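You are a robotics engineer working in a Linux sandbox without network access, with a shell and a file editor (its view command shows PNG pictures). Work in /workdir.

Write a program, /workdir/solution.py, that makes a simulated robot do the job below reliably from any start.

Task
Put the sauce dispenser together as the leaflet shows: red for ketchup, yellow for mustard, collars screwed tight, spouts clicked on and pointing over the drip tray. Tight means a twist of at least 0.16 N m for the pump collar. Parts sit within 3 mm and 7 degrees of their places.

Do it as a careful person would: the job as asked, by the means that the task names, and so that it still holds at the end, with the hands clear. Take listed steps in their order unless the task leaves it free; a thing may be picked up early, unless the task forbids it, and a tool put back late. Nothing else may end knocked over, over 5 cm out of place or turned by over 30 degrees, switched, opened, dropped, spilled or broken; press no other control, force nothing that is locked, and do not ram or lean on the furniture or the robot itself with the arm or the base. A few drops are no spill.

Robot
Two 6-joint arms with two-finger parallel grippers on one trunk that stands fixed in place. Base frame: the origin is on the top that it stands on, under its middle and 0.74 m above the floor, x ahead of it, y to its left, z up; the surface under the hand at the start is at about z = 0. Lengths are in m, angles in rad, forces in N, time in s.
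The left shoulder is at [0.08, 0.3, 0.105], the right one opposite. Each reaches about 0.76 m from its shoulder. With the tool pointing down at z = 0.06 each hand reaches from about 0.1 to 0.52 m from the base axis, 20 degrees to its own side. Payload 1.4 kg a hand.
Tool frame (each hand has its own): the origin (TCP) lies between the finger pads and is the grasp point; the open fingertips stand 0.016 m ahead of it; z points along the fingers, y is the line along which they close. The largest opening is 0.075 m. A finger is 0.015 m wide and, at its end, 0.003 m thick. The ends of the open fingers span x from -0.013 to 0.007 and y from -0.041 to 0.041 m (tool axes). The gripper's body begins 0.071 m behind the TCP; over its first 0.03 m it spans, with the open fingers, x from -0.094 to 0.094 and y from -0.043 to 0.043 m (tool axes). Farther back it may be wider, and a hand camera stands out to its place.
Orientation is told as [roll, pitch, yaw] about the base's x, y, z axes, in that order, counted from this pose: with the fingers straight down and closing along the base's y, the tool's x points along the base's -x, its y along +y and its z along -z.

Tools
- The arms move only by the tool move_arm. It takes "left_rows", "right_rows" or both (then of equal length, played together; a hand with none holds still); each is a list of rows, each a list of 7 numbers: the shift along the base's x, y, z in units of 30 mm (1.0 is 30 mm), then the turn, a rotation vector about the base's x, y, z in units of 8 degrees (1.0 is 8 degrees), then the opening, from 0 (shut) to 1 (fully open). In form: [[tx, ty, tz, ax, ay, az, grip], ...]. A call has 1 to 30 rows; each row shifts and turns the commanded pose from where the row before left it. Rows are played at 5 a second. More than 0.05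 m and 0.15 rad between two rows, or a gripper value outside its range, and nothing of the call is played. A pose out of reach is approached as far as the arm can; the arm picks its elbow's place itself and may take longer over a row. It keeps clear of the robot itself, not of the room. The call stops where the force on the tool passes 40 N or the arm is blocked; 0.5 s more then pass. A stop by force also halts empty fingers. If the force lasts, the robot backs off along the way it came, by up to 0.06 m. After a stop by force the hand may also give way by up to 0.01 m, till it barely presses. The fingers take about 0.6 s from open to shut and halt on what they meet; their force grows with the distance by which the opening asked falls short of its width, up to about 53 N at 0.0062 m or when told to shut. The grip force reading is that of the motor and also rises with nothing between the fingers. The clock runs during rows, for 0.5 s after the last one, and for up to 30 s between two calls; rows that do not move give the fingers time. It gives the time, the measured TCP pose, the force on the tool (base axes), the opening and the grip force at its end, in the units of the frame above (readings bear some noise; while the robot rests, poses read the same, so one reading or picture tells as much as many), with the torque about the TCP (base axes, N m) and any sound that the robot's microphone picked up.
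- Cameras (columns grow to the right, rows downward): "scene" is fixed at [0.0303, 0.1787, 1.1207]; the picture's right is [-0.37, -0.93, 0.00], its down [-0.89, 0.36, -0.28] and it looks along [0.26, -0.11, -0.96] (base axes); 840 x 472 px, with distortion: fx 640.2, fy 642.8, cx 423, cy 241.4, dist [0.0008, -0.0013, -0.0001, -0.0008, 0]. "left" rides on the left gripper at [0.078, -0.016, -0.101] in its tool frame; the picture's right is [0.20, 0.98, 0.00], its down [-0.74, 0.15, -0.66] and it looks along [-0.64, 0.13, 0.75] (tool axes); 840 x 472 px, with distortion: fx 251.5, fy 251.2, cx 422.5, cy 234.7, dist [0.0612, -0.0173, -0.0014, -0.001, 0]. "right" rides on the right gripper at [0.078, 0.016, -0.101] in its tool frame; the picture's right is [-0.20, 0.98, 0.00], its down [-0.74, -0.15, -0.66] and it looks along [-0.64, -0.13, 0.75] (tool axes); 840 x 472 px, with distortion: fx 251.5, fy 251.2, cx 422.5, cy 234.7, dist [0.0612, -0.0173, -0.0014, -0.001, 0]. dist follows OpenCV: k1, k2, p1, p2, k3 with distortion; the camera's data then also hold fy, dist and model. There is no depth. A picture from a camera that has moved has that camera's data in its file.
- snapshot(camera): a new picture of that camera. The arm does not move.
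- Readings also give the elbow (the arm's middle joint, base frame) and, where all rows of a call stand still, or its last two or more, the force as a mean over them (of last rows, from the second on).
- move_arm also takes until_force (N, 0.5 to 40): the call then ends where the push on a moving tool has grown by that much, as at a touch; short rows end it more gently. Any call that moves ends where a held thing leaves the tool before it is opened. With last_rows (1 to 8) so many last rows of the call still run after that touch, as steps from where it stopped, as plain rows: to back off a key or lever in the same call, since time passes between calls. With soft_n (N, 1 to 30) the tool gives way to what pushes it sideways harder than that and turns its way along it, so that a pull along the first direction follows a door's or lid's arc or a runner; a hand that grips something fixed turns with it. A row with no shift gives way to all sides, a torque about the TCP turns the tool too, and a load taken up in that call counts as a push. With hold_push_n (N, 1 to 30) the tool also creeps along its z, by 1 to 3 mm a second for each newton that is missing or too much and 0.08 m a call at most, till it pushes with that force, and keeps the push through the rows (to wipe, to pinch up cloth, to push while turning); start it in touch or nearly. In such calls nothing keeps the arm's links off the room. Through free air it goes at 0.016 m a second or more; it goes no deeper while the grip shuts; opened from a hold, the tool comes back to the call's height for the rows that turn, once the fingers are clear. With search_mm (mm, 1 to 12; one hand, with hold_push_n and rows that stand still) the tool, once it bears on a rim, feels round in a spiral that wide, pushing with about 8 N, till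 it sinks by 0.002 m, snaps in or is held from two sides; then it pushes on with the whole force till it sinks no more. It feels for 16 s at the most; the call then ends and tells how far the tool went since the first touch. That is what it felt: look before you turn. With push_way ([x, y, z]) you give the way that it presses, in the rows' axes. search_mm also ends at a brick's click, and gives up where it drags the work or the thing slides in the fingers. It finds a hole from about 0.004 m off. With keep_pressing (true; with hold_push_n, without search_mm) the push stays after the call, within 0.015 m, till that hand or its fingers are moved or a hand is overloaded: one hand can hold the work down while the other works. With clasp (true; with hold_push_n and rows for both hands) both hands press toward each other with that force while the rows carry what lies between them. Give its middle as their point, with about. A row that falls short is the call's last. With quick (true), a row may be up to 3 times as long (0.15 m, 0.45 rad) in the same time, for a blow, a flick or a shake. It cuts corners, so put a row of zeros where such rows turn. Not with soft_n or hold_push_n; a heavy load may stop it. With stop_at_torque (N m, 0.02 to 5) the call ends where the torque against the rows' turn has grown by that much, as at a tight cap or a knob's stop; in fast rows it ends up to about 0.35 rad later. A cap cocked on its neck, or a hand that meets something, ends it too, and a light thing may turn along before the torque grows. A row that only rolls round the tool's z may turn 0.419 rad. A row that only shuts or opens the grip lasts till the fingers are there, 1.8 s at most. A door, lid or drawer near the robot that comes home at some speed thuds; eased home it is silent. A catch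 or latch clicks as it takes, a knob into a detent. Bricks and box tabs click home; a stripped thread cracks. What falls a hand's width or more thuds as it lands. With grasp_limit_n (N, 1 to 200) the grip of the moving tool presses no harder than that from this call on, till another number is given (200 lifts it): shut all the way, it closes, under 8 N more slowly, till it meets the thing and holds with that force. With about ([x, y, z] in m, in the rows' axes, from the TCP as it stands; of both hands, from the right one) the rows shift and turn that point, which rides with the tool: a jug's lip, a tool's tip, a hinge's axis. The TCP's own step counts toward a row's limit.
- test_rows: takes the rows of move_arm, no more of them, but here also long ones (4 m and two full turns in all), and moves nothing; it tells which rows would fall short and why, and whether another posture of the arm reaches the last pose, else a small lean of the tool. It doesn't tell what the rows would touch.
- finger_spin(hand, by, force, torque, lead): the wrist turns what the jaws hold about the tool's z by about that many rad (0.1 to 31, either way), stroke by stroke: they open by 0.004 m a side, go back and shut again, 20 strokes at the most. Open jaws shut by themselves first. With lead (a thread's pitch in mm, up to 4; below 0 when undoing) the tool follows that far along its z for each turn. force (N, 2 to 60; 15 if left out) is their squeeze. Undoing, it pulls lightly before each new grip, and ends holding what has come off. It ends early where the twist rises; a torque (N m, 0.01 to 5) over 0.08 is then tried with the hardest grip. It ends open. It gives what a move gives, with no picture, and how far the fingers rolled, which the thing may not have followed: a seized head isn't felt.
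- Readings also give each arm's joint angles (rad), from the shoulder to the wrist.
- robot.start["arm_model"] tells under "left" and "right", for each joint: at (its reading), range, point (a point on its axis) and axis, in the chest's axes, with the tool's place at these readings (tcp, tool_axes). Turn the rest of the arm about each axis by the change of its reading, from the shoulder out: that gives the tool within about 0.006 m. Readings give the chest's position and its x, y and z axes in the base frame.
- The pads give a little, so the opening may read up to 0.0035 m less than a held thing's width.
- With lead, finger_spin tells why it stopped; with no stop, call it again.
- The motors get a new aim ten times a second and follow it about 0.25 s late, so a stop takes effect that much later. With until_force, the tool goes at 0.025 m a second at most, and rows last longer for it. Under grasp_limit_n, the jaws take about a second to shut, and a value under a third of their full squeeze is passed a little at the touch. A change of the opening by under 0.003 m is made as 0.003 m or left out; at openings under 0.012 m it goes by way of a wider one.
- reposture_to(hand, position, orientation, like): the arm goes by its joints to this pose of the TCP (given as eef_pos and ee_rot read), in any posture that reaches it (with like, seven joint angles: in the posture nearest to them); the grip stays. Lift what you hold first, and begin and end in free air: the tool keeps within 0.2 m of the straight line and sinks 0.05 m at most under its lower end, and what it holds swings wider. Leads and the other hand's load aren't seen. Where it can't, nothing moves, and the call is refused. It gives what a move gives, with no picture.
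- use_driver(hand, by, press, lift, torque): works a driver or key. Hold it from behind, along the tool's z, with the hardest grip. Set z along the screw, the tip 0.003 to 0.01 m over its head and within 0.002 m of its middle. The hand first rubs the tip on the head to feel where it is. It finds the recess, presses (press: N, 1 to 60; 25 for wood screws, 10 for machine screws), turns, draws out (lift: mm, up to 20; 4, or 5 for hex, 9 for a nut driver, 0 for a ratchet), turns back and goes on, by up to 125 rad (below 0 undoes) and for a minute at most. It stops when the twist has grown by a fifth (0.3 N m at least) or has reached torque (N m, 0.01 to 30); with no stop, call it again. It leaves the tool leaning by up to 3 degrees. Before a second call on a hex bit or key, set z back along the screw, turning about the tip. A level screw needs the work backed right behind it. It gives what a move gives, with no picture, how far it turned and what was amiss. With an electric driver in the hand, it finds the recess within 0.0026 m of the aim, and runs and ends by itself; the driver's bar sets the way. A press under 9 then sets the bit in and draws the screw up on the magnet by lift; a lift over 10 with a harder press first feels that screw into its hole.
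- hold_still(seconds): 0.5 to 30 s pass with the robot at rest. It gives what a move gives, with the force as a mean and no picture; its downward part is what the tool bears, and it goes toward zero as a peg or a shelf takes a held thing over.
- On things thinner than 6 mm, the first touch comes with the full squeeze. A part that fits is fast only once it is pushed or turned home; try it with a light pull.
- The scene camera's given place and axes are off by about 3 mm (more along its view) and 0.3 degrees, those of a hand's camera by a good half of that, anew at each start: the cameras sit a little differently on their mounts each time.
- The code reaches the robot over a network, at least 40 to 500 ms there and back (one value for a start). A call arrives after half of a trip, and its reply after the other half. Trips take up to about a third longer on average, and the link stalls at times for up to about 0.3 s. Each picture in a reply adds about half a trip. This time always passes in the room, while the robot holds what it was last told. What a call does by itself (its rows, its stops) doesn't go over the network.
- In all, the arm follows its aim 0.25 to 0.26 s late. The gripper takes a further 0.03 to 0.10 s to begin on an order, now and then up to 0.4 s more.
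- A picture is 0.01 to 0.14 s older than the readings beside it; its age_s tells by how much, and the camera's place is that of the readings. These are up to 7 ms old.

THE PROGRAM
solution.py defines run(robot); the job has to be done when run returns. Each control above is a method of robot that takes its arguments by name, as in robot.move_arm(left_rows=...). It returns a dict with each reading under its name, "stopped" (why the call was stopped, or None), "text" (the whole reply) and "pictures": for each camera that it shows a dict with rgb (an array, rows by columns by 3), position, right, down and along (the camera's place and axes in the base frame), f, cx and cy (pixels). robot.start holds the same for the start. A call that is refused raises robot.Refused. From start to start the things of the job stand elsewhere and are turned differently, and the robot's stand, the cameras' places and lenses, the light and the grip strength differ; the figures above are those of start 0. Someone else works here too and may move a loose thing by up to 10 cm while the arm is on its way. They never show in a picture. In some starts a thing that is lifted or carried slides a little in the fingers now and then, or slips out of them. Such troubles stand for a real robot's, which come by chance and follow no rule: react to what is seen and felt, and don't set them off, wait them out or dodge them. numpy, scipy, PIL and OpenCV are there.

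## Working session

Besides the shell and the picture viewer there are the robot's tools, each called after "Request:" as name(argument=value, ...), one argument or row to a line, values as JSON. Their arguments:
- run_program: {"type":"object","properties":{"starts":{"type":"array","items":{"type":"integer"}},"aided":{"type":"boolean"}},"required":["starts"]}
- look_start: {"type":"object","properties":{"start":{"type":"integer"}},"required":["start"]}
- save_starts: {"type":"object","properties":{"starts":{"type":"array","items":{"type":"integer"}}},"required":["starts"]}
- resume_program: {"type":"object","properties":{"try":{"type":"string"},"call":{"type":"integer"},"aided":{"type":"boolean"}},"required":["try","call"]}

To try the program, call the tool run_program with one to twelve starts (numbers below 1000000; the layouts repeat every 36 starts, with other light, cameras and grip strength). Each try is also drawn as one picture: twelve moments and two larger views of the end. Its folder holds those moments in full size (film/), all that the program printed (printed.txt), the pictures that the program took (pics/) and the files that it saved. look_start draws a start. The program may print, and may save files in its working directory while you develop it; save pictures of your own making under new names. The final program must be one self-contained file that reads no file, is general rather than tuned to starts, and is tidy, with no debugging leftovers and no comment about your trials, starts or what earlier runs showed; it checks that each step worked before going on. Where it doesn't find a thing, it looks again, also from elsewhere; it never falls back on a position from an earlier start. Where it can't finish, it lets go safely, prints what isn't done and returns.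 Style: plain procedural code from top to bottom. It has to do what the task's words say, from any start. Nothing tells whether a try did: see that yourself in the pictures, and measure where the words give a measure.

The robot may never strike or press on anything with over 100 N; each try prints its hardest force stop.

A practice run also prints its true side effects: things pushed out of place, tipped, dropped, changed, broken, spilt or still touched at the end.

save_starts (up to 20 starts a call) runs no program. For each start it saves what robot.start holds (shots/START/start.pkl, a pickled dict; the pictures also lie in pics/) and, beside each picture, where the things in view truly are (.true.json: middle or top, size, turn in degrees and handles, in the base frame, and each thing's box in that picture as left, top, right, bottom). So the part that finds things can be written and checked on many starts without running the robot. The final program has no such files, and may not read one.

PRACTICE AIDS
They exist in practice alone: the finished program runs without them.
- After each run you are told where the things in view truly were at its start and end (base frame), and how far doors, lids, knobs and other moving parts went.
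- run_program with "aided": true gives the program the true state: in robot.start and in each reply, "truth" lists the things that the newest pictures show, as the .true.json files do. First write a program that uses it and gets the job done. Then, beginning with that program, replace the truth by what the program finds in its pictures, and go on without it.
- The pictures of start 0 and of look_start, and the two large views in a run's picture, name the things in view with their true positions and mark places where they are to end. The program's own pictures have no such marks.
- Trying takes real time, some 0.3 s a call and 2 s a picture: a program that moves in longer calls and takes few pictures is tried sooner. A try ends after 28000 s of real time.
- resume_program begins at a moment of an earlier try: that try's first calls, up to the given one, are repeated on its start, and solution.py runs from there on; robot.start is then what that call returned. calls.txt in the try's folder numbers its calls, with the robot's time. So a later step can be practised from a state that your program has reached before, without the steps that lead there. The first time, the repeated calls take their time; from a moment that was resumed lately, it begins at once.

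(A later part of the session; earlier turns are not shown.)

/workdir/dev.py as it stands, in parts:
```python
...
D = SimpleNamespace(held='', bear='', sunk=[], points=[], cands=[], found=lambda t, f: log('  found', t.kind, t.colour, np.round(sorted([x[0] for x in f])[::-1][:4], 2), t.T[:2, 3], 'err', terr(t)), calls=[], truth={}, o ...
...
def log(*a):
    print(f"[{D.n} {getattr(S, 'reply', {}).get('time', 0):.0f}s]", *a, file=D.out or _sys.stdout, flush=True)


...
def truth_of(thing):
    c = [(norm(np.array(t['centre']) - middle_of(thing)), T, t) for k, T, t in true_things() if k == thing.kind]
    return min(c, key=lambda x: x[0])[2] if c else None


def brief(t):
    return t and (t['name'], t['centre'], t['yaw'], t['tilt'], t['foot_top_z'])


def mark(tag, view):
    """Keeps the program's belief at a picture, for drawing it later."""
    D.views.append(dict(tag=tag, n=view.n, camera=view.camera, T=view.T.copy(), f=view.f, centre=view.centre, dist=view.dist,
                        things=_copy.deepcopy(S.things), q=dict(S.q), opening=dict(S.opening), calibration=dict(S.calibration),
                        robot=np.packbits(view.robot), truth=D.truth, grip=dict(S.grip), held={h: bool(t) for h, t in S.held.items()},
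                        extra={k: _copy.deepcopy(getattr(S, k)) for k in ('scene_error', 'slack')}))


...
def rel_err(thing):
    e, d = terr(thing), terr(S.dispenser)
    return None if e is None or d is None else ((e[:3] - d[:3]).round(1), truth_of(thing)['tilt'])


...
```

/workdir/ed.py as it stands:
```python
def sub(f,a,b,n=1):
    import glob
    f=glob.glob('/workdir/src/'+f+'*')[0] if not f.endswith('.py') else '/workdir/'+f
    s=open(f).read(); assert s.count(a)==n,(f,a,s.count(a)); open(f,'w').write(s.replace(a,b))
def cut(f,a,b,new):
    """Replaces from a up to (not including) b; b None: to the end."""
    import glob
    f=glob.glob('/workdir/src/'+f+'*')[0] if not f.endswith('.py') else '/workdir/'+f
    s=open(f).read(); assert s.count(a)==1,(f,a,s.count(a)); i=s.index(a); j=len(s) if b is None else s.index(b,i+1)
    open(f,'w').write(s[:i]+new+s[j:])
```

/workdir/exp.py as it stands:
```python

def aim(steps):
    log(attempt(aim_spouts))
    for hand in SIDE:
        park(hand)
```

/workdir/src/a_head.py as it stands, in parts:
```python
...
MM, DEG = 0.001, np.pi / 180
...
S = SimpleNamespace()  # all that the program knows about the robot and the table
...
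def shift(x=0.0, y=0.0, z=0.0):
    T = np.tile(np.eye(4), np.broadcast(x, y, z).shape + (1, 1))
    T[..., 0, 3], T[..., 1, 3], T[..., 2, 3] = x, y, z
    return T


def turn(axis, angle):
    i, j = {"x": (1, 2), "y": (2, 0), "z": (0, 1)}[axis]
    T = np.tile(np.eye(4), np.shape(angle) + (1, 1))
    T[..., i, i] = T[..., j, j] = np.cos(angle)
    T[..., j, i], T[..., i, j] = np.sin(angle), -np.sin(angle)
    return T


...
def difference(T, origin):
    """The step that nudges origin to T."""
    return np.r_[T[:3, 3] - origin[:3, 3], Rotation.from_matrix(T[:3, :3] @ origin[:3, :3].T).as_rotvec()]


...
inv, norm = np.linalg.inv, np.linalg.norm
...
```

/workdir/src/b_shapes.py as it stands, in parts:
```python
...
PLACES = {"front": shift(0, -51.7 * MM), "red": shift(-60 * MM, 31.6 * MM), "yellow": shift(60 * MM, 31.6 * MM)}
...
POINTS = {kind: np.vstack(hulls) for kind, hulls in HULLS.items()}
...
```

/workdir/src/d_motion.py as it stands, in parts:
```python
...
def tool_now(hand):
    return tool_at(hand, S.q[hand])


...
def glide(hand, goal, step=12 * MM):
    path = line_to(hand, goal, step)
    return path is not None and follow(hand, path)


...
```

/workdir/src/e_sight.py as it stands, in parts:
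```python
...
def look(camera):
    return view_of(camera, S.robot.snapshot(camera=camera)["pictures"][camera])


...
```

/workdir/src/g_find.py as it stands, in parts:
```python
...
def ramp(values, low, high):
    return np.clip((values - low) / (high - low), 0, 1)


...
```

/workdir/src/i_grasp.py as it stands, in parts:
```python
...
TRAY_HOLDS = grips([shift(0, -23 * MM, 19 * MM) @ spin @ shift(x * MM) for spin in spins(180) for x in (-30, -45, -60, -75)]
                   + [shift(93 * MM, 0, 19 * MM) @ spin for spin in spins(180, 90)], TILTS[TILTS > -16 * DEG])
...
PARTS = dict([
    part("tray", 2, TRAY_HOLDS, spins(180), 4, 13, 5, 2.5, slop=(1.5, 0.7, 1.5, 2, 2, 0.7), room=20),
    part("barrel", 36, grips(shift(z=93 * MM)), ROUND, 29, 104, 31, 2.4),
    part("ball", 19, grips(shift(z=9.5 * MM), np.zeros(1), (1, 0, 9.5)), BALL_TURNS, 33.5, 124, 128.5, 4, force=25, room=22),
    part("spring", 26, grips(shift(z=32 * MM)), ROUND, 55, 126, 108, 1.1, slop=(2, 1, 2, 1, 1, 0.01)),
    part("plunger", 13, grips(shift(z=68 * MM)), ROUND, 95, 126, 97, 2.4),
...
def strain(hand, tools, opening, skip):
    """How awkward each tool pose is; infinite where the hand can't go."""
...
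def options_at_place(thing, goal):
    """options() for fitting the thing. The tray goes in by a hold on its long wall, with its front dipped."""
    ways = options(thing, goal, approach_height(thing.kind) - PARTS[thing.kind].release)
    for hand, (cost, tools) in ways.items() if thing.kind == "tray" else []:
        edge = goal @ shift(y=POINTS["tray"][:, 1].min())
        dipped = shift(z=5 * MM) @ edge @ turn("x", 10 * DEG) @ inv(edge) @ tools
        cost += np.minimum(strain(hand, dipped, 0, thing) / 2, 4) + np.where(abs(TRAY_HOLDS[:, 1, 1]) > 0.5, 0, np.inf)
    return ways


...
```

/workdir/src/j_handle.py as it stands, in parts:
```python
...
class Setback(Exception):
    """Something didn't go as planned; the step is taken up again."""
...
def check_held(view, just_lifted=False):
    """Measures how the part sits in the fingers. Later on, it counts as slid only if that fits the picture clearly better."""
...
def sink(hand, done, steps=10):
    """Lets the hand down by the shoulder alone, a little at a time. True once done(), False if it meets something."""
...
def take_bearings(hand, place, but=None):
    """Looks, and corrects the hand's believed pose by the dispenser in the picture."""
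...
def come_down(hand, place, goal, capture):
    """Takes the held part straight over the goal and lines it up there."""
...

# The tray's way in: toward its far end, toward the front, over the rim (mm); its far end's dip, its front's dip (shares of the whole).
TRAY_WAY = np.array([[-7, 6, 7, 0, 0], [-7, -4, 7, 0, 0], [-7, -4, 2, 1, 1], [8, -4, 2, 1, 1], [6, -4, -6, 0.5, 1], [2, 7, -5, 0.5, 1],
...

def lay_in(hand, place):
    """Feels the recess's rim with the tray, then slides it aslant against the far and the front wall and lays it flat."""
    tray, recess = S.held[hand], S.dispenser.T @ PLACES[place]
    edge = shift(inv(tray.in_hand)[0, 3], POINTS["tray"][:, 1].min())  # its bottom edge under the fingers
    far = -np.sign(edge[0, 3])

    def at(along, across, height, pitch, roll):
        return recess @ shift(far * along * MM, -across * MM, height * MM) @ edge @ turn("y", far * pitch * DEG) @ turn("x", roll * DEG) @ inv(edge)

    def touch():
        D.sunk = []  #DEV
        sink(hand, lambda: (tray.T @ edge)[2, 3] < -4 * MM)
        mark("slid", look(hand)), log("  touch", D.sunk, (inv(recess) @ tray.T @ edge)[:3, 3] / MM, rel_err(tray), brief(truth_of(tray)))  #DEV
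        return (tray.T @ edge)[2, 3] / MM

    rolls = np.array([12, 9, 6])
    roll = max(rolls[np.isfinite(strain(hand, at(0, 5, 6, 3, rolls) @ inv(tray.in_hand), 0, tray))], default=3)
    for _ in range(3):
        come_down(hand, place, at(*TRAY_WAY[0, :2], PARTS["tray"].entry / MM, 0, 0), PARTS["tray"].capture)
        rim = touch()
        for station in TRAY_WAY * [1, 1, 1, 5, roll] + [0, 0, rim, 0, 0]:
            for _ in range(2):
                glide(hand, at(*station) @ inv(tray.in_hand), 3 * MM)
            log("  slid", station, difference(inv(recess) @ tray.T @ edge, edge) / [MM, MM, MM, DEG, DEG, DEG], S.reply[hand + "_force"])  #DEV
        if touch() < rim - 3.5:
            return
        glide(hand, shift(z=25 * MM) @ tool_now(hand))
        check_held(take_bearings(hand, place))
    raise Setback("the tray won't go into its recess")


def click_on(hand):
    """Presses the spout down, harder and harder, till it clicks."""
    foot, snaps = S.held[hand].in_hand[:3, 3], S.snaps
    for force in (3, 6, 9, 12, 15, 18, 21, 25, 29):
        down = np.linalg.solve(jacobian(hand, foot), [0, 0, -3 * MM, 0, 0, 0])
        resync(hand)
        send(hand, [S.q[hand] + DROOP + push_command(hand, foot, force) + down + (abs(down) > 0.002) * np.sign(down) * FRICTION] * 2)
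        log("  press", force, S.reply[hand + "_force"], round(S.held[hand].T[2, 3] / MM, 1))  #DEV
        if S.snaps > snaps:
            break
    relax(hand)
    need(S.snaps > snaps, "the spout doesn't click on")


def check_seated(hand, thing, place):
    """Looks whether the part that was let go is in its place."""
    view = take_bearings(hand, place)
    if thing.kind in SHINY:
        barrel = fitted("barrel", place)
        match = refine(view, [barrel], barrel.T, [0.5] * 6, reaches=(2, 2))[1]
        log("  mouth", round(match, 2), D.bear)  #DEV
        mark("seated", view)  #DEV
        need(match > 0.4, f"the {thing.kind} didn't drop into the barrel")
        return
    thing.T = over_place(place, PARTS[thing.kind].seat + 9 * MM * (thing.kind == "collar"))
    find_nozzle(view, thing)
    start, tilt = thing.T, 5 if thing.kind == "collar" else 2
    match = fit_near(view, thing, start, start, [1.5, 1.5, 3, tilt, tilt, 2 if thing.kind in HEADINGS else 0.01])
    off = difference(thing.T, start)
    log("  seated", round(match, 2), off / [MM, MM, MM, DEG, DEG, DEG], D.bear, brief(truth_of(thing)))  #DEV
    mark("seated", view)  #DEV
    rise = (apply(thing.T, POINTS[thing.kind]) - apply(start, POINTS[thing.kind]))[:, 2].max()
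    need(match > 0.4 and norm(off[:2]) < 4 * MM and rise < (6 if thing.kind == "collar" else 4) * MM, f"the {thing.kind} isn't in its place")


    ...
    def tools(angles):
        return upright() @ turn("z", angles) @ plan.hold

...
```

```bash
cd /workdir; cat src/e_sight.py; cat ed.py lv.sh st.sh; ls
```

```text
# ---------------------------------------------------------------- pictures

FINGER_HULLS = [np.array(points) * MM for points in (
    [[7, 0, 16], [7, 3, 16], [-4, 0, 15], [-4, 3, 15], [8, 0, -15], [8, 7, -15], [-22, 0, -15], [-22, 7, -15]],
    [[8, 0, -15], [8, 7, -15], [-22, 0, -15], [-22, 7, -15], [8, 25, -53], [8, 26, -70], [8, 0, -70], [-55, 0, -70],
     [-55, 26, -70]])]
BODY_HULL = corners(box([-94, -48, -110], [8, 48, -63]))


def camera_pose(picture):
    axes = np.array([picture["right"], picture["down"], picture["along"]]).T
    return pose(picture["position"], Rotation.from_matrix(axes).as_matrix())


def project(view, points):
    p = (points - view.T[:3, 3]) @ view.T[:3, :3]
    xy = p[..., :2] / np.maximum(p[..., 2:], 1e-3)
    x, y = xy[..., 0], xy[..., 1]
    k1, k2, p1, p2, k3 = view.dist
    r2 = np.minimum(x * x + y * y, 4.2)
    scale = 1 + r2 * (k1 + r2 * (k2 + r2 * k3))
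    bent = np.stack([x * scale + 2 * p1 * x * y + p2 * (r2 + 2 * x * x),
                     y * scale + p1 * (r2 + 2 * y * y) + 2 * p2 * x * y], -1)
    return np.clip(bent * view.f + view.centre, -3000, 3000)


def depth_in(view, points):
    return (points - view.T[:3, 3]) @ view.T[:3, 2]


def at_pixels(image, pixels, outside=0):
    x, y = np.round(pixels[..., 0]).astype(int), np.round(pixels[..., 1]).astype(int)
    inside = (x >= 2) & (y >= 2) & (x < image.shape[1] - 2) & (y < image.shape[0] - 2)
    return np.where(inside, image[y * inside, x * inside], outside)


def paint(mask, pixels, value=1):
    cv2.fillConvexPoly(mask, cv2.convexHull(np.round(pixels * 16).astype(np.int32)), value, shift=4)


def robot_mask(view):
    """The pixels that the robot may cover."""
    mask = np.zeros(view.image.shape[:2], np.uint8)
    groups = [(TRUNK_BALLS[:, :3], TRUNK_BALLS[:, 3])]
    for hand in SIDE:
        centres, radii = arm_balls(hand, S.q[hand], hand_balls(hand, S.opening[hand]))
        if hand == view.camera:
            tool = view.T @ inv(nudged(S.mount[hand], S.calibration[hand][9:]))
            fingers = [(hull + [0, S.opening[hand] / 2, 0]) * [1, s, 1] for hull in FINGER_HULLS for s in (-1, 1)]
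            for hull in fingers + [BODY_HULL]:
                paint(mask, project(view, apply(tool, hull)))
            centres, radii = centres[:6], radii[:6]
        else:
            radii = radii + np.where(np.arange(len(radii)) < ARM_BALL_COUNT, 15, 8) * MM
        groups.append((centres, radii))
        plate = base_of(hand) + CORNERS * [0.04, 0.105, 0.002]
        if depth_in(view, plate).min() > 0.02:
            paint(mask, project(view, plate))
    for centres, radii in groups:
        for centre, radius in zip(centres - view.T[:3, 3], radii):
            if centre @ view.T[:3, 2] > 1.2 * radius:
                rim = CIRCLE[::3] @ axes_along(centre).T * radius / np.sqrt(1 - (radius / norm(centre)) ** 2)
                paint(mask, project(view, view.T[:3, 3] + centre + rim))
    return cv2.dilate(mask, np.ones((3, 3) if view.camera == "scene" else (7, 7))) > 0


def view_of(camera, picture):
    view = SimpleNamespace(camera=camera, image=cv2.GaussianBlur(picture["rgb"].astype(np.float32), (0, 0), 0.6),
                           f=np.array([picture["f"], picture.get("fy", picture["f"])]),
                           centre=np.array([picture["cx"], picture["cy"]]), dist=picture.get("dist", np.zeros(5)),
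                           given=camera_pose(picture), tones=None)
    if camera == "scene":
        view.T = nudged(view.given, S.scene_error)
    else:
        view.q = S.q[camera] = solve_joints(camera, view.given @ inv(S.mount[camera]))
        view.T = camera_at(camera, view.q, S.calibration[camera])
        if S.held[camera]:
            S.held[camera].T = tool_now(camera) @ S.held[camera].in_hand
    view.robot = robot_mask(view)
    view.n = D.n  #DEV
    return view


def look(camera):
    return view_of(camera, S.robot.snapshot(camera=camera)["pictures"][camera])


# ---------------------------------------------------------------- fitting shapes to edges

SWELL = {"spring": 1.0}  # by how many pixels a whole outline may look wider or narrower; a quarter for the rest
TRUST = 0.1  # neighbouring edge points err alike, so each counts for this much of a measurement
SHINY = ("ball", "spring")  # these mirror their surroundings and show few true edges


def in_the_way(view, points, but):
    """Which points other things hide."""
    eye, hidden = view.T[:3, 3], np.zeros(len(points), bool)
    rays = (points - eye) / norm(points - eye, axis=1, keepdims=True)
    for thing in S.things:
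        near = norm(np.cross(rays, middle_of(thing) - eye), axis=1) < RADIUS[thing.kind]
        if thing is not but and near.any():
            back = inv(thing.T)
            hidden[near] |= hides(thing.kind, apply(back, points[near]), apply(back, eye))
    return hidden


def edge_offsets(view, pixels, normals, reach, outermost):
    """Along each normal: the distance to the likeliest edge in the picture, and its strength."""
    pitch = 0.5 if reach <= 6 else 1.0
    along = np.arange(-reach - 1, reach + 1.01, pitch)
    profile = 0
    for side in (-1, 0, 1):
        grid = ((pixels + side * normals[:, ::-1] * [1, -1])[:, None] + along[:, None] * normals[:, None]).astype(np.float32)
        profile = profile + cv2.remap(view.image, grid, None, cv2.INTER_LINEAR, borderMode=cv2.BORDER_REPLICATE) / 3
    slope = norm(profile[:, 2:] - profile[:, :-2], axis=2) / (2 * pitch)
    before, here, after, along = slope[:, :-2], slope[:, 1:-1], slope[:, 2:], along[2:-2]
    merit = ((here >= before) & (here > after)) * np.sqrt(here)
    merit = np.minimum(merit, 3) * np.exp(along / 2 / reach) if outermost else merit * np.exp(-(along / reach) ** 2)
    best = np.arange(len(pixels)), merit.argmax(1)
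    a, b, c = before[best], here[best], after[best]
    return along[best[1]] + pitch * np.clip(0.5 * (a - c) / np.minimum(a - 2 * b + c, -1e-6), -0.5, 0.5), b * (merit[best] > 0)


def sharp_edges(kind, points, steps, eye):
    """Of a part's edges, those with something farther off behind them: its silhouette, and the near inside of the tray's rim."""
    across = np.cross(steps, points - eye)
    sides = (points - eye) @ (across / norm(across, axis=1, keepdims=True)).T
    sharp = np.minimum(sides.max(0), -sides.min(0)) < 0.3 * MM
    if kind == "tray":
        inner = (abs(points[:, :2]) < POINTS[kind].max(0)[:2] - MM).all(1)
        sharp = np.where(inner, across[:, 2] * np.cross(steps, points)[:, 2] < 0, sharp)
    return sharp


def edge_terms(view, thing, pivot, reach):
    """For the thing's visible edges: how they move as it shifts and turns about the pivot, and where the picture has them."""
    eye = apply(inv(thing.T), view.T[:3, 3])
    local, steps = outline(thing.kind, eye)
    points = apply(thing.T, local)
    pixels = project(view, points)
    seen = ~at_pixels(view.robot, pixels, True)
    if seen.sum() < 8:
        return None
    tangents = (project(view, points + 0.1 * steps @ thing.T[:3, :3].T) - pixels) * 10
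    length = norm(tangents, axis=1) + 1e-9
    normals = tangents[:, ::-1] * [1, -1] / length[:, None]
    normals *= np.sign(((pixels - pixels.mean(0)) * normals).sum(1, keepdims=True))
    if thing.kind in ("tray", *SHINY):
        seen &= sharp_edges(thing.kind, local, steps, eye)
    seen[seen] = ~hides(thing.kind, local[seen], eye)
    seen[seen] = ~in_the_way(view, points[seen], thing)
    if seen.sum() < 8:
        return None
    points, pixels, normals = points[seen], pixels[seen], normals[seen]
    pull = np.stack([((project(view, points + 1e-5 * e) - pixels) * normals).sum(1) / 1e-5 for e in np.eye(3)], 1)
    offsets, strength = edge_offsets(view, pixels, normals, reach, thing.kind in SHINY)
    return SimpleNamespace(J=np.c_[pull, np.cross(points - pivot, pull)], offsets=offsets, strength=strength,
                           points=points, pixels=pixels, normals=normals, spacing=np.minimum(length[seen] / 3, 1))


def all_edges(view, things, pivot, reach):
    found = [terms for terms in (edge_terms(view, thing, pivot, reach) for thing in things) if terms]
    return found and SimpleNamespace(**{name: np.concatenate([getattr(t, name) for t in found]) for name in vars(found[0])})


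def edge_scorer(view, things):
    """The things' visible edge points, and a function that rates pixels for them by the edges that the picture has near there."""
    terms = all_edges(view, things, np.zeros(3), 2)
    if not terms:
        return np.zeros((0, 3)), lambda pixels: pixels.sum((-1, -2))
    dx, dy = (cv2.Sobel(view.image, -1, *d) / 8 for d in ((1, 0), (0, 1)))
    maps = [cv2.GaussianBlur(np.minimum(norm(dx * np.cos(a) + dy * np.sin(a), axis=2), 8), (0, 0), 3) for a in np.arange(4) * np.pi / 4]
    maps = np.array([m - across for m, across in zip(maps, maps[2:] + maps[:2])]) * ~view.robot
    bins = np.round(np.arctan2(terms.normals[::2, 1], terms.normals[::2, 0]) * 4 / np.pi).astype(int) % 4

    def rate(pixels):
        x, y = np.moveaxis(np.clip(pixels, 0, np.array(maps.shape[:0:-1]) - 1).astype(int), -1, 0)
        return maps[bins, y, x] @ terms.spacing[::2]

    return terms.points[::2], rate


def confirmed(found):
    """The share of the expected edges that the picture shows."""
    return sum(t.spacing @ ((abs(t.offsets) < 0.9) & (t.strength > 2.5)) for t in found) / (1 + sum(t.spacing.sum() for t in found))


def robust(terms, residuals, reach):
    return terms.spacing * np.minimum(terms.strength / 8, 1) ** 2 / 0.6 ** 2 / (1 + (residuals / (0.35 * reach)) ** 2) ** 2


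def refine(view, things, frame, doubt, start=np.zeros(6), reaches=(5, 3, 2, 2)):
    """The motion that lays the things, moved as one, over the picture's edges.

    doubt is the spread of its shift (mm) and turn (degrees) in the frame's axes, about the
    frame's origin. Also gives the share of the expected edges that the picture then confirms.
    """
    axes = np.kron(np.eye(2), frame[:3, :3])
    swell = SWELL.get(things[0].kind, 0.25)
    belief = block_diag(axes @ np.diag(np.multiply(doubt, [MM] * 3 + [DEG] * 3) ** -2) @ axes.T, swell ** -2)
    moved, x, match = SimpleNamespace(**vars(view)), np.array(start), 0.0
    for reach in reaches:
        moved.T = frame @ inv(nudged(frame, x)) @ view.T
        terms = all_edges(moved, things, frame[:3, 3], reach)
        if not terms:
            break
        J, step = np.c_[terms.J, np.ones(len(terms.J))], np.zeros(7)
        for _ in range(4):
            weighted = J.T * robust(terms, terms.offsets - J @ step, reach) * TRUST
            step = np.linalg.solve(weighted @ J + belief, weighted @ terms.offsets - belief @ np.r_[x, 0])
        terms.offsets -= np.clip(step[6], -2 * swell, 2 * swell)
        x, match = x + step[:6], confirmed([terms])
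    return nudged(frame, x) @ inv(frame), match


def likely_starts(view, things, frame, doubt):
    """Of many motions within about twice the doubt, some unlike ones that lay the things over edges."""
    points, rate = edge_scorer(view, things)
    spread = np.where(np.greater(doubt, 1), doubt, 0) * ([2 * MM] * 3 + [2 * DEG] * 3)
    steps = np.random.default_rng(0).normal(size=(4000, 6)) * spread @ np.kron(np.eye(2), frame[:3, :3].T)
    pixels = project(view, points + steps[:, None, :3] + np.cross(steps[:, None, 3:], points - frame[:3, 3]))
    chosen = []
    for k in np.argsort(-rate(pixels))[:150 if len(points) else 0]:
        if len(chosen) < 8 and all(norm(pixels[k] - pixels[other], axis=1).mean() > 5 for other in chosen):
            chosen.append(k)
    return steps[chosen]


def refit(view, things, frame, doubt, start, enough=0.65):
    """refine(), but where the fit is poor it is tried again from other starts."""
    fits = [refine(view, things, frame, doubt, start, (7, 4, 2, 2))]
    if fits[0][1] < enough:
        fits += [refine(view, things, frame, np.multiply(doubt, 2), other, (7, 4, 2, 2)) for other in likely_starts(view, things, frame, doubt)]
        log("    refit", things[0].kind, np.round([fit[1] for fit in fits], 2))  #DEV
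    best = max(fits, key=lambda fit: fit[1])
    return best if best[1] > fits[0][1] + 0.05 else fits[0]


def fit_near(view, thing, nominal, frame, doubt, enough=0.55):
    """Fits the thing to the picture, from where it is believed to be and drawn toward the nominal pose."""
    start = difference(thing.T @ inv(nominal) @ frame, frame)
    thing.T = nominal
    motion, match = refit(view, [thing], frame, doubt, start, enough)
    thing.T = motion @ nominal
    return match
def sub(f,a,b,n=1):
    import glob
    f=glob.glob('/workdir/src/'+f+'*')[0] if not f.endswith('.py') else '/workdir/'+f
    s=open(f).read(); assert s.count(a)==n,(f,a,s.count(a)); open(f,'w').write(s.replace(a,b))
def cut(f,a,b,new):
    """Replaces from a up to (not including) b; b None: to the end."""
    import glob
    f=glob.glob('/workdir/src/'+f+'*')[0] if not f.endswith('.py') else '/workdir/'+f
    s=open(f).read(); assert s.count(a)==1,(f,a,s.count(a)); i=s.index(a); j=len(s) if b is None else s.index(b,i+1)
    open(f,'w').write(s[:i]+new+s[j:])
#!/bin/bash
# lv.sh RUN FROM TO [exclude pattern]
awk -v a=$2 -v b=$3 '{n=substr($1,2)+0; if(n>=a&&n<=b) print}' runs/$1/dbg.txt | grep -v "None stops so far\|${4:-  found}" | sed -E 's/array//g; s/ +/ /g; s/pump //' | cut -c1-190
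#!/bin/bash
# st.sh RUNPREFIX : one line per start
for d in runs/$1_*; do
  echo "$(basename $d) $(tail -n1 $d/dbg.txt | cut -c1-40) done $(grep -c DONE $d/dbg.txt) | $(grep 'SETBACK\|Error' $d/dbg.txt | sed -E 's/^\[([0-9]+) [0-9]+s\] SETBACK (the )?/\1 /' | cut -c1-42 | head -${2:-8} | tr '\n' ';')"
done
an.py
ba.py
ba2.py
ba3.py
build.py
cal1.pkl
cal2.pkl
cal3.pkl
cal4.pkl
calib.py
cl.py
cm.py
cp.py
crop.py
dev.py
e.py
ed.py
errm.py
exp.py
exp1.py
exp_old.py
hv.py
hx.py
hx2.py
jl.py
lg.py
lv.sh
maps.py
mont.py
o1.txt
o2.txt
off.py
old
picks.pkl
pics
pl.py
rel.py
rp.py
runs
shots
show.py
sl.py
solution.py
src
st.sh
start0
sv.py
t.py
t1.py
t2.py
t3.py
t4.py
t5.py
tr.py
v
why.py
```

```bash
cd /workdir; ls runs | tail -12; grep -n "slid \|touch \|lined\|PICK tray\|seated" runs/026_18/dbg.txt | head -36 | sed -E 's/array//g; s/ +/ /g' | cut -c1-200; cat dev.py | head -80
```

```text
024_start2
024_start3
024_start7
025_start25
026_start16
026_start18
026_start19
026_start20
026_start22
026_start23
026_start3
026_start7


# ================================================================ DEV
import sys as _sys, pickle as _pickle, copy as _copy, time as _time, traceback as _tb, os as _os
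np.set_printoptions(precision=3, suppress=True, linewidth=200)
D = SimpleNamespace(held='', bear='', sunk=[], points=[], cands=[], found=lambda t, f: log('  found', t.kind, t.colour, np.round(sorted([x[0] for x in f])[::-1][:4], 2), t.T[:2, 3], 'err', terr(t)), calls=[], truth={}, out=None, views=[], n=0, t0=_time.process_time())
KIND = {'sauce dispenser': 'dispenser', 'drip tray': 'tray', 'pump barrel': 'barrel', 'valve ball': 'ball', 'pump spring': 'spring',
        'pump plunger': 'plunger', 'pump collar': 'collar', 'pump spout': 'spout', 'ball rest': 'rest'}


def log(*a):
    print(f"[{D.n} {getattr(S, 'reply', {}).get('time', 0):.0f}s]", *a, file=D.out or _sys.stdout, flush=True)


class Rec:
    def __init__(self, robot):
        self.r, self.start, self.Refused = robot, robot.start, robot.Refused
        D.calls.append(('start', {}, robot.start))
        D.truth = robot.start.get('truth')

    def __getattr__(self, name):
        def call(**kw):
            try:
                r = getattr(self.r, name)(**kw)
            except self.Refused as e:
                log('REFUSED', name, e); D.calls.append((name, kw, str(e)))
                raise
            D.n += 1
            std = ('time', 'left_', 'right_', 'chest', 'stops so far', 'left joints', 'right joints', 'truth')
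            note = ' | '.join(l for l in r['text'].split('\n') if not l.startswith(std))
            if name != 'snapshot' and (note or r['stopped']):
                log('  NOTE', name, r['stopped'], note[:400])
            if r.get('truth') and name == 'snapshot':
                D.truth = r['truth']
            slim = dict(r)
            if r.get('pictures'):
                slim['pictures'] = {c: {k: (v if k != 'rgb' else D.n) for k, v in p.items()} for c, p in r['pictures'].items()}
            D.calls.append((name, kw, slim))
            return r
        return call


def true_things(truth=None):
    out = []
    for t in truth or D.truth or []:
        if t['name'] in KIND:
            k = KIND[t['name']]
            T = shift(*t['centre'][:2], t['foot_top_z'][0]) @ turn('z', t['yaw'] * DEG)
            out.append((k, T @ shift(y=0.035) if k == 'spout' else T, t))
    return out


def truth_of(thing):
    c = [(norm(np.array(t['centre']) - middle_of(thing)), T, t) for k, T, t in true_things() if k == thing.kind]
    return min(c, key=lambda x: x[0])[2] if c else None


def brief(t):
    return t and (t['name'], t['centre'], t['yaw'], t['tilt'], t['foot_top_z'])


def mark(tag, view):
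    """Keeps the program's belief at a picture, for drawing it later."""
    D.views.append(dict(tag=tag, n=view.n, camera=view.camera, T=view.T.copy(), f=view.f, centre=view.centre, dist=view.dist,
                        things=_copy.deepcopy(S.things), q=dict(S.q), opening=dict(S.opening), calibration=dict(S.calibration),
                        robot=np.packbits(view.robot), truth=D.truth, grip=dict(S.grip), held={h: bool(t) for h, t in S.held.items()},
                        extra={k: _copy.deepcopy(getattr(S, k)) for k in ('scene_error', 'slack')}))


def terr(thing):
    t = truth_of(thing)
    if not t:
        return None
    e = (middle_of(thing) - t['centre']) / MM
    if thing.kind in HEADINGS:
        period = 360 if thing.kind in ('spout', 'dispenser') else 180
        e = np.r_[e, (heading(thing.T) / DEG - t['yaw'] + period / 2) % period - period / 2]
    return e.round(1)

grep: runs/026_18/dbg.txt: No such file or directory
```

```bash
cd /workdir; sed -i 's#runs/$1_\*#runs/$1_*#' st.sh; grep -n "slid \|touch \|lined\|PICK tray\|seated" runs/026_start18/dbg.txt | head -36 | sed -E 's/array//g; s/ +/ /g' | cut -c1-200; sed -n 80,200p dev.py; cat build.py
```

```text
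46:[71 142s] PICK tray left 2.54 tilt 9 9 at [0.495 0.547] to [0.316 0.126 0.005] 
52:[95 190s] lined 1 4 0.6 bear 0.66 [ 0.196 -3.119 -0.538 -0.041 -0.49 -0.586] held 0.80 0.78 [-0.294 -0.018 0.018 -0.721 0.305 0.284] rel (([-1.1, -0.1, 1.2]), 2)
53:[101 195s] touch [42.0, 40.9, 40.9, 40.6] [-34.833 -29.543 13.799] (([-0.6, 0.5, 1.4]), 2) ('drip tray', [0.312, 0.131, 0.024], 92.0, 2, [0.011, 0.037])
54:[103 199s] slid [-7. 6. 20.799 0. 0. ] [-7.351 -6.463 19.052 -0.031 0.248 0.135] [0.7, -1.4, -1.2]
55:[105 202s] slid [-7. -4. 20.799 0. 0. ] [-8.411 2.085 20.118 -0.101 0.167 0.035] [-0.7, 0.7, -1.5]
56:[107 207s] slid [-7. -4. 15.799 5. 12. ] [-6.219 1.809 15.355 10.874 4.493 -0.698] [0.7, 0.4, 2.7]
57:[109 211s] slid [ 8. -4. 15.799 5. 12. ] [ 3.604 2.989 17.446 11.439 5.635 -0.643] [-0.4, 0.1, 1.3]
58:[111 214s] slid [ 6. -4. 7.799 2.5 12. ] [ 2.537 3.906 11.796 12.502 3.06 -0.343] [-1.3, 0.5, 1.6]
59:[113 218s] slid [ 2. 7. 8.799 2.5 12. ] [ 2.681 -1.256 9.688 13.214 2.226 0.918] [1.2, 0.0, 1.5]
60:[115 223s] slid [0. 5. 8.799 2.5 0. ] [ 0.348 -2.899 9.791 0.667 2.379 0.158] [-0.3, 0.3, 0.0]
61:[117 226s] slid [0. 0. 9.799 2.5 0. ] [-0.421 -0.489 10.216 0.079 2.512 0.165] [-1.9, 0.6, -0.9]
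62:[121 228s] touch [37.1, 36.9] [-28.39 -22.79 10.461] (([-0.9, 0.8, 1.5]), 3) ('drip tray', [0.319, 0.124, 0.02], 91.0, 3, [0.004, 0.036])
63:[139 244s] lined 4 9 0.9 bear 0.68 [ 0.842 -2.575 -0.304 -0.047 -0.48 -0.48 ] held 0.70 0.75 [-0.245 0.03 -0.294 -0.608 0.37 0.2 ] rel (([-1.1, 0.2, 1.6]), 2)
64:[145 250s] touch [42.1, 39.8, 39.7, 39.4] [-34.252 -29.726 12.728] (([-1.8, -0.2, 1.1]), 1) ('drip tray', [0.313, 0.131, 0.023], 91.0, 1, [0.011, 0.035])
65:[147 253s] slid [-7. 6. 19.728 0. 0. ] [-6.471 -7.297 17.119 -0.574 0.037 -0.052] [0.8, 0.1, -1.5]
66:[149 257s] slid [-7. -4. 19.728 0. 0. ] [-7.024 1.373 19.325 -0.376 -0.221 -0.032] [-1.6, 1.5, -1.7]
67:[151 262s] slid [-7. -4. 14.728 5. 12. ] [-6.625 0.669 14.442 10.981 4.456 -0.536] [0.0, -0.9, 0.6]
68:[153 266s] slid [ 8. -4. 14.728 5. 12. ] [ 3.932 3.663 16.488 11.814 5.341 -0.292] [0.8, 2.3, 0.9]
69:[155 270s] slid [ 6. -4. 6.728 2.5 12. ] [ 2.913 4.066 11.058 12.649 3.064 0.152] [-0.9, 1.6, 2.6]
70:[157 273s] slid [ 2. 7. 7.728 2.5 12. ] [ 3.225 -0.688 8.727 13.611 2.088 1.04 ] [0.6, 1.1, 2.4]
71:[159 279s] slid [0. 5. 7.728 2.5 0. ] [ 1.897 -1.488 12.036 1.586 2.093 0.554] [0.1, 0.5, 1.6]
72:[161 282s] slid [0. 0. 8.728 2.5 0. ] [ 1.666 0.646 12.484 0.578 1.944 0.066] [0.2, -0.9, 2.3]
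73:[165 285s] touch [39.5, 39.3] [-25.956 -22.128 12.858] (([-1.3, 0.4, 0.4]), 4) ('drip tray', [0.32, 0.122, 0.024], 92.0, 4, [0.008, 0.039])
75:[172 291s] lined 1 2 0.8 bear 0.69 [ 0.534 -2.988 -0.499 -0.05 -0.515 -0.513] held 0.86 0.90 [-0.108 0.058 0.032 -0.48 -0.685 0.01 ] rel (([-1. , 0.1, 1.4]), 2)
76:[178 297s] touch [42.0, 40.4, 40.4, 40.0] [-33.894 -30.496 13.187] (([-1.6, 0.5, 0.8]), 1) ('drip tray', [0.312, 0.13, 0.024], 91.0, 1, [0.011, 0.036])
77:[180 300s] slid [-7. 6. 20.187 0. 0. ] [-7.653 -8.511 18.116 -0.753 0.032 0.063] [0.9, -1.0, -1.0]
78:[182 304s] slid [-7. -4. 20.187 0. 0. ] [-7.035 0.518 19.142 -0.342 -0.348 0.094] [0.7, -0.1, -0.4]
79:[184 309s] slid [-7. -4. 15.187 5. 12. ] [-6.054 1.722 15.627 11.175 4.515 -0.656] [0.4, -0.8, 1.5]
80:[186 313s] slid [ 8. -4. 15.187 5. 12. ] [ 4.021 1.672 17.508 11.459 5.327 -0.404] [0.9, 0.7, 1.0]
81:[188 316s] slid [ 6. -4. 7.187 2.5 12. ] [ 2.82 2.78 12.841 12.285 3.261 -0.111] [-1.4, 1.3, 2.5]
82:[190 319s] slid [ 2. 7. 8.187 2.5 12. ] [ 3.124 -1.619 9.671 13.311 1.932 0.724] [0.4, 0.2, 1.0]
83:[192 325s] slid [0. 5. 8.187 2.5 0. ] [ 1.631 -2.865 10.148 0.928 2.253 0.405] [0.4, -1.1, 1.4]
84:[194 327s] slid [0. 0. 9.187 2.5 0. ] [ 1.037 -1.228 10.212 0.191 2.219 0.048] [-0.2, -0.4, 0.3]
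85:[198 330s] touch [37.2, 37.1] [-26.459 -23.938 10.147] (([-1.1, 0.8, 1.4]), 3) ('drip tray', [0.318, 0.122, 0.02], 91.0, 3, [0.004, 0.036])
89:[226 369s] PICK tray left 1.83 tilt 12 12 at [0.186 0.182] to [0.316 0.126 0.005] 
102:[287 436s] lined 7 32 5.7 bear 0.69 [-1.026 -3.892 -0.099 -0.279 0.023 -0.256] held 0.25 0.54 [-0.548 0.332 -0.266 0.99 0.713 0.028] rel (([ 0.5, 7.4, 16.4]), 0)

def rel_err(thing):
    e, d = terr(thing), terr(S.dispenser)
    return None if e is None or d is None else ((e[:3] - d[:3]).round(1), truth_of(thing)['tilt'])


def checkpoint(steps):
    state = {k: v for k, v in vars(S).items() if k not in ('robot', 'reply')}
    state['room'] = np.packbits(S.room == 0)
    D.points.append((D.n, list(steps), _copy.deepcopy(state)))
    dump()


def dump():
    _pickle.dump(dict(calls=D.calls, views=D.views, points=D.points, first=getattr(D, 'first', None)), open('log.pkl', 'wb'))


_run = run


def run(robot):
    D.out = open('dbg.txt', 'w')
    robot = Rec(robot)
    try:
        if RESUME:
            resumed(robot, *RESUME)
        else:
            _run(robot)
    except Exception:
        log(_tb.format_exc())
        print(_tb.format_exc()[-600:])
    log('cpu', round(_time.process_time() - D.t0), 'rss', __import__('resource').getrusage(0).ru_maxrss // 1000)
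    dump()


def resume(robot, run, n):
    """Takes up the state that an earlier try had at its checkpoint at call n."""
    lg = _pickle.load(open(f'/workdir/runs/{run}/log.pkl', 'rb'))
    D.first = lg.get('first') or lg['calls'][0][2]
    _, steps, state = [p for p in lg['points'] if p[0] == n][0]
    S.failed = []
    vars(S).update(state)
    for t in S.things + S.missing:
        vars(t).setdefault('sought', False)
    set_room(np.unpackbits(state['room']).reshape(MAP_SIZE) > 0)
    D.n, S.robot = n, robot
    take_readings(robot.start)
    return steps


def resumed(robot, run, n, then=None):
    steps = resume(robot, run, n)
    if then:
        return globals()[then](steps)
    while steps and carry_out(*steps[0]):
        steps.pop(0)
        checkpoint(steps)
    for hand in SIDE:
        park(hand)
    print('left', steps)
"""build.py final | dev [RUN CALL [function in exp.py]]"""
import sys,glob,os
def source(dev,resume=None):
    s=''.join(open(f).read() for f in sorted(glob.glob('/workdir/src/*.py')))
    if not dev: return ''.join(l for l in s.splitlines(True) if '#DEV' not in l)
    return s+open('/workdir/dev.py').read()+f'\nRESUME = {resume!r}\n'+f"STEPS[:] = STEPS[:{os.environ.get('N', 13)}]\n"+(open('/workdir/exp.py').read() if resume and len(resume)>2 else '')
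if __name__=='__main__':
    a=sys.argv[2:]
    s=source(sys.argv[1]=='dev',(a[0],int(a[1]),*a[2:]) if a else None); compile(s,'solution.py','exec')
    open('/workdir/solution.py','w').write(s); print(len(s.splitlines()),'lines')
```

```bash
cd /workdir; cp -r src old/src_026; cat > e.py <<'EOF'
from ed import *
cut('j', "# The tray's way in:", "def click_on", '''def lay_in(hand, place):
    """Feels the recess's rim with the tray, dips the corner by the fingers in, slides it against both walls and lays the tray flat."""
    tray, recess = S.held[hand], S.dispenser.T @ PLACES[place]
    outward = np.array([np.sign(inv(tray.in_hand)[0, 3]), -1, 1]) * MM
    corner = shift(*POINTS["tray"].max(0) * outward * [1, 1, 0] / MM)

    def at(spot, pitch=0, roll=0):
        """The tray's pose with the corner so many mm toward the near wall, toward the front and over the table."""
        return recess @ shift(*spot * outward) @ corner @ turn("y", np.sign(outward[0]) * pitch * DEG) @ turn("x", roll * DEG) @ inv(corner)

    def spot_now():
        return (inv(recess @ corner) @ tray.T @ corner)[:3, 3] / outward

    def move(spot, slant=0):
        for _ in range(2):
            glide(hand, at(spot, 4 * slant, roll * slant) @ inv(tray.in_hand), 3 * MM)
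        log("  slid", np.round(spot, 1), slant, spot_now().round(1), (difference(inv(recess) @ tray.T, np.eye(4))[3:] / DEG).round(1), S.reply[hand + "_force"])  #DEV

    def touch():
        D.sunk = []  #DEV
        sink(hand, lambda: spot_now()[2] < -4)
        mark("slid", look(hand)), log("  touch", D.sunk, spot_now().round(1), rel_err(tray), brief(truth_of(tray)))  #DEV
        return spot_now()[2]

    rolls = np.array([12, 9, 6])
    roll = max(rolls[np.isfinite(strain(hand, at([0, 3, 5], 4, rolls) @ inv(tray.in_hand), 0, tray))], default=3)
    for inward in ([-7, -4], [-11, -6], [-4, -2]):
        come_down(hand, place, at([-7, 6, PARTS["tray"].entry / MM]), PARTS["tray"].capture)
        rim = touch()
        move([-7, 6, rim + 7])
        move([*inward, rim + 7], 1)
        spot = np.array([*inward, rim - 8])
        move(spot, 1)
        for axis in (1, 0):
            while spot[axis] < 9 and spot[axis] < spot_now()[axis] + 4.5:
                spot[axis] += 4
                move(spot, 1)
            spot[axis] = spot_now()[axis] + 2
        for slant in (0.5, 0):
            move(spot, slant)
        if touch() < rim - 3.5:
            return
        glide(hand, shift(z=25 * MM) @ tool_now(hand))
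        check_held(take_bearings(hand, place))
    raise Setback("the tray won't go into its recess")


''')
# planning: the tray
sub('i', '''        cost += np.minimum(strain(hand, dipped, 0, thing) / 2, 4) + np.where(abs(TRAY_HOLDS[:, 1, 1]) > 0.5, 0, np.inf)
''', '''        cost += np.minimum(strain(hand, dipped, 0, thing) / 2, 4) + np.where(abs(TRAY_HOLDS[:, 1, 1]) > 0.5, 0, np.inf)
        cost += 6 * ramp(np.arccos(-tools[:, 2, 2].clip(-1, 1)), 30 * DEG, 60 * DEG)
''')
sub('i', "The tray goes in by a hold on its long wall, with its front dipped.", "The tray goes in by a steep hold on its long wall, with its front dipped.")
# seated check
sub('j', '''    start, tilt = thing.T, 5 if thing.kind == "collar" else 2
''', '''    start, (tilt, most) = thing.T, {"collar": (5, 6), "tray": (1, 6)}.get(thing.kind, (2, 4))
''')
sub('j', '''rise < (6 if thing.kind == "collar" else 4) * MM''', '''rise < most * MM''')
EOF
python3 e.py; grep -n "lowest(thing)\|floor" src/*.py | cut -c1-170
```

```text
src/b_shapes.py:162:def lowest(thing):
src/g_find.py:250:        if seen > 0.6 and score < 0.1 and lowest(thing) < 3.5 * MM:
src/j_handle.py:39:    before, floor = thing.T, lowest(thing)
src/j_handle.py:40:    if floor > 3.5 * MM and thing.kind != "ball":
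src/j_handle.py:51:        level = shift(z=floor - lowest(thing))
src/j_handle.py:122:    rise = approach_height(thing.kind) - thing.T[2, 3] if lowest(thing) > 20 * MM else 0
src/j_handle.py:138:    feel = thing.kind == "ball" and lowest(thing) < 3.5 * MM
src/j_handle.py:194:    sink(hand, lambda: lowest(thing) < -8 * MM)
```

```bash
cd /workdir; for k in ball spring; do echo $k; grep -h "loose $k" runs/02[2-6]_start*/dbg.txt | sed -E 's/ +/ /g' | awk '{print $5, $6}' | sort -n | awk '{printf "%s/%s ", $1,$2}'; echo; done; grep "loose spring\|loose ball" runs/02[2-6]_start*/dbg.txt | sed -E 's/ +/ /g' | awk '$5<0.35 || $6<0.4' | cut -c6-150
```

```text
ball
0.0/0.0 0.1/0.45 0.17/0.51 0.2/0.49 0.2/0.5 0.23/0.48 0.24/0.55 0.25/0.55 0.28/0.62 0.29/0.44 0.29/0.52 0.32/0.24 0.32/0.42 0.33/0.4 0.33/0.5 0.36/0.51 0.4/0.5 0.4/0.66 0.43/0.61 0.44/0.39 0.44/0.68 0.45/0.39 0.45/0.56 0.46/0.59 0.47/0.61 0.5/0.63 0.5/0.64 0.5/0.65 0.52/0.66 0.54/0.6 0.54/0.61 0.54/0.68 0.55/0.3 0.55/0.35 0.57/0.42 0.57/0.57 0.57/0.69 0.57/0.69 0.58/0.75 0.59/0.48 0.59/0.6 0.59/0.67 0.6/0.61 0.6/0.81 0.61/0.48 0.61/0.51 0.61/0.63 0.61/0.71 0.62/0.48 0.62/0.54 0.62/0.61 0.62/0.62 0.62/0.7 0.63/0.63 0.63/0.67 0.64/0.54 0.64/0.66 0.65/0.52 0.65/0.6 0.65/0.7 0.66/0.53 0.66/0.57 0.66/0.6 0.66/0.63 0.66/0.65 0.67/0.56 0.67/0.64 0.67/0.65 0.67/0.7 0.67/0.72 0.67/0.78 0.68/0.58 0.68/0.61 0.68/0.71 0.69/0.69 0.69/0.72 0.7/0.63 0.7/0.73 0.7/0.75 0.7/0.76 0.71/0.64 0.73/0.6 0.73/0.73 
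spring
-0.0/0.07 -0.0/0.13 0.0/0.0 0.09/0.69 0.14/0.18 0.15/0.55 0.17/0.45 0.22/0.55 0.22/0.63 0.24/0.68 0.24/0.69 0.26/0.55 0.3/0.54 0.3/0.69 0.34/0.57 0.34/0.66 0.34/0.73 0.35/0.71 0.36/0.28 0.37/0.46 0.39/0.5 0.39/0.81 0.4/0.65 0.45/0.65 0.45/0.7 0.46/0.76 0.47/0.63 0.47/0.77 0.49/0.49 0.49/0.82 0.49/0.89 0.5/0.57 0.5/0.74 0.5/0.94 0.51/0.77 0.51/0.83 0.52/0.67 0.52/0.7 0.52/0.71 0.53/0.7 0.53/0.76 0.53/0.82 0.54/0.67 0.55/0.55 0.55/0.65 0.55/0.67 0.55/0.67 0.55/0.71 0.55/0.73 0.55/0.8 0.56/0.63 0.56/0.67 0.56/0.68 0.56/0.79 0.56/0.81 0.56/0.81 0.56/0.83 0.57/0.6 0.57/0.72 0.57/0.73 0.57/0.74 0.57/0.76 0.57/0.79 0.57/0.79 0.58/0.76 0.58/0.79 0.59/0.62 0.59/0.63 0.59/0.82 0.6/0.58 0.6/0.66 0.6/0.67 0.6/0.69 0.6/0.75 0.6/0.75 0.6/0.75 0.6/0.8 0.6/0.8 0.6/0.81 0.6/0.9 0.61/0.78 0.61/0.87 0.62/0.79 0.63/0.68 
022_start1/dbg.txt:[178 243s] loose ball 0.25 0.55 [ 3.247 -0.747 0. ] err [-2.1 -3.5 -0.5]
022_start1/dbg.txt:[286 382s] loose spring 0.14 0.18 [56.138 -6.804 0. ] err [ 82.1 -96.8 0. ]
022_start1/dbg.txt:[298 400s] loose spring 0.34 0.66 [-3.215 -0.103 0. ] err [-10.6 1.6 0. ]
022_start10/dbg.txt:[168 262s] loose ball 0.33 0.5 [-1.727 -6.498 0. ] err [-5.9 -4.8 -0.5]
022_start10/dbg.txt:[257 392s] loose spring 0.24 0.68 [-10.877 -2.312 0. ] err [-9.9 -1.3 0. ]
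022_start10/dbg.txt:[262 398s] loose spring 0.22 0.55 [-2.396 0.216 0. ] err [-12.3 -1.1 0. ]
022_start5/dbg.txt:[216 256s] loose ball 0.24 0.55 [ 7.685 -0.577 0. ] err [ 1.4 -0.8 -0.5]
022_start6/dbg.txt:[277 326s] loose spring 0.34 0.57 [-8.341 1.396 0. ] err [-9.3 2.4 0. ]
022_start6/dbg.txt:[281 329s] loose spring 0.3 0.54 [-0.534 -1.57 0. ] err [-9.9 0.8 0. ]
023_start10/dbg.txt:[192 298s] loose ball 0.33 0.4 [-1.945 -6.313 0. ] err [-4.8 -5. -0.5]
023_start10/dbg.txt:[278 419s] loose spring 0.3 0.69 [-5.122 -0.341 0. ] err [-5.1 -0.3 0. ]
023_start10/dbg.txt:[281 422s] loose spring 0.26 0.55 [-1.349 -0.715 0. ] err [-6.5 -1.1 0. ]
023_start17/dbg.txt:[209 320s] loose ball 0.2 0.5 [-0.684 -1.006 0. ] err [-3. 1.8 -0.5]
023_start17/dbg.txt:[278 426s] loose spring 0.17 0.45 [-1.955 3.081 0. ] err [-1. 8.1 0. ]
023_start17/dbg.txt:[287 446s] loose spring -0.0 0.13 [ 0.471 -0.382 0. ] err [-394.3 -198.1 -62.3]
023_start17/dbg.txt:[313 488s] loose spring 0.15 0.55 [-2.185 1.123 0. ] err [-4.6 5.6 0. ]
023_start17/dbg.txt:[321 507s] loose spring -0.0 0.07 [-0.615 -0.033 0. ] err [-361.7 -193. -62.3]
023_start17/dbg.txt:[343 547s] loose spring 0.22 0.63 [-4.201 0.525 0. ] err [-3.2 5.5 0. ]
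023_start17/dbg.txt:[346 550s] loose spring 0.24 0.69 [-2.028 -3.403 0. ] err [-5.2 2.1 0. ]
023_start2/dbg.txt:[442 520s] loose spring 0.0 0.0 [0.032 0.009 0. ] err [-22. 57. 0.]
023_start5/dbg.txt:[171 222s] loose ball 0.28 0.62 [ 0.446 1.058 -0. ] err [-3.3 0.9 -0.5]
023_start5/dbg.txt:[194 249s] loose ball 0.0 0.0 [0. 0. 0.] err [ 1. 1. -0.5]
026_start16/dbg.txt:[217 344s] loose ball 0.55 0.3 [ 0.53 -1.019 0. ] err [-1.9 -0.1 -0.5]
026_start16/dbg.txt:[303 509s] loose ball 0.17 0.51 [-2.252 -0.222 0. ] err [-2.3 0.8 -0.5]
026_start16/dbg.txt:[311 517s] loose ball 0.2 0.49 [-0.234 1.226 0. ] err [-2.5 2. -0.5]
026_start16/dbg.txt:[425 715s] loose ball 0.45 0.39 [ 0.364 0.129 -0. ] err [-2.6 0.8 -0.5]
026_start16/dbg.txt:[509 820s] loose spring 0.09 0.69 [ 0.318 -0.311 0. ] err [-2.8 0.8 0. ]
026_start18/dbg.txt:[527 760s] loose ball 0.29 0.44 [-1.041 2.094 0. ] err [-5.2 1.1 -0.5]
026_start18/dbg.txt:[681 1002s] loose spring 0.36 0.28 [-14.242 0.863 0. ] err [ 2. -6.3 7. ]
026_start19/dbg.txt:[260 371s] loose spring 0.34 0.73 [-0.778 -1.41 0. ] err [-2.8 -1.4 0. ]
026_start23/dbg.txt:[218 366s] loose ball 0.32 0.24 [-1.141 0.936 0. ] err [-4.8 0.9 -0.5]
026_start23/dbg.txt:[254 420s] loose ball 0.23 0.48 [-0.788 3.447 0. ] err [-3. 6.3 -0.5]
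026_start3/dbg.txt:[332 456s] loose ball 0.44 0.39 [-1.749 0.017 0. ] err [-0.5 0.9 -0.5]
026_start7/dbg.txt:[323 468s] loose ball 0.32 0.42 [ 0.015 -3.462 0. ] err [ 2. -2.5 -0.5]
026_start7/dbg.txt:[331 476s] loose ball 0.55 0.35 [ 0.448 -4.43 0. ] err [ 2.5 -6.9 -0.5]
026_start7/dbg.txt:[354 505s] loose ball 0.29 0.52 [-0.332 -2.696 0. ] err [ 1.7 -0.7 -0.5]
026_start7/dbg.txt:[361 512s] loose ball 0.1 0.45 [0.979 2.781 0. ] err [ 2.6 2.1 -0.5]
```

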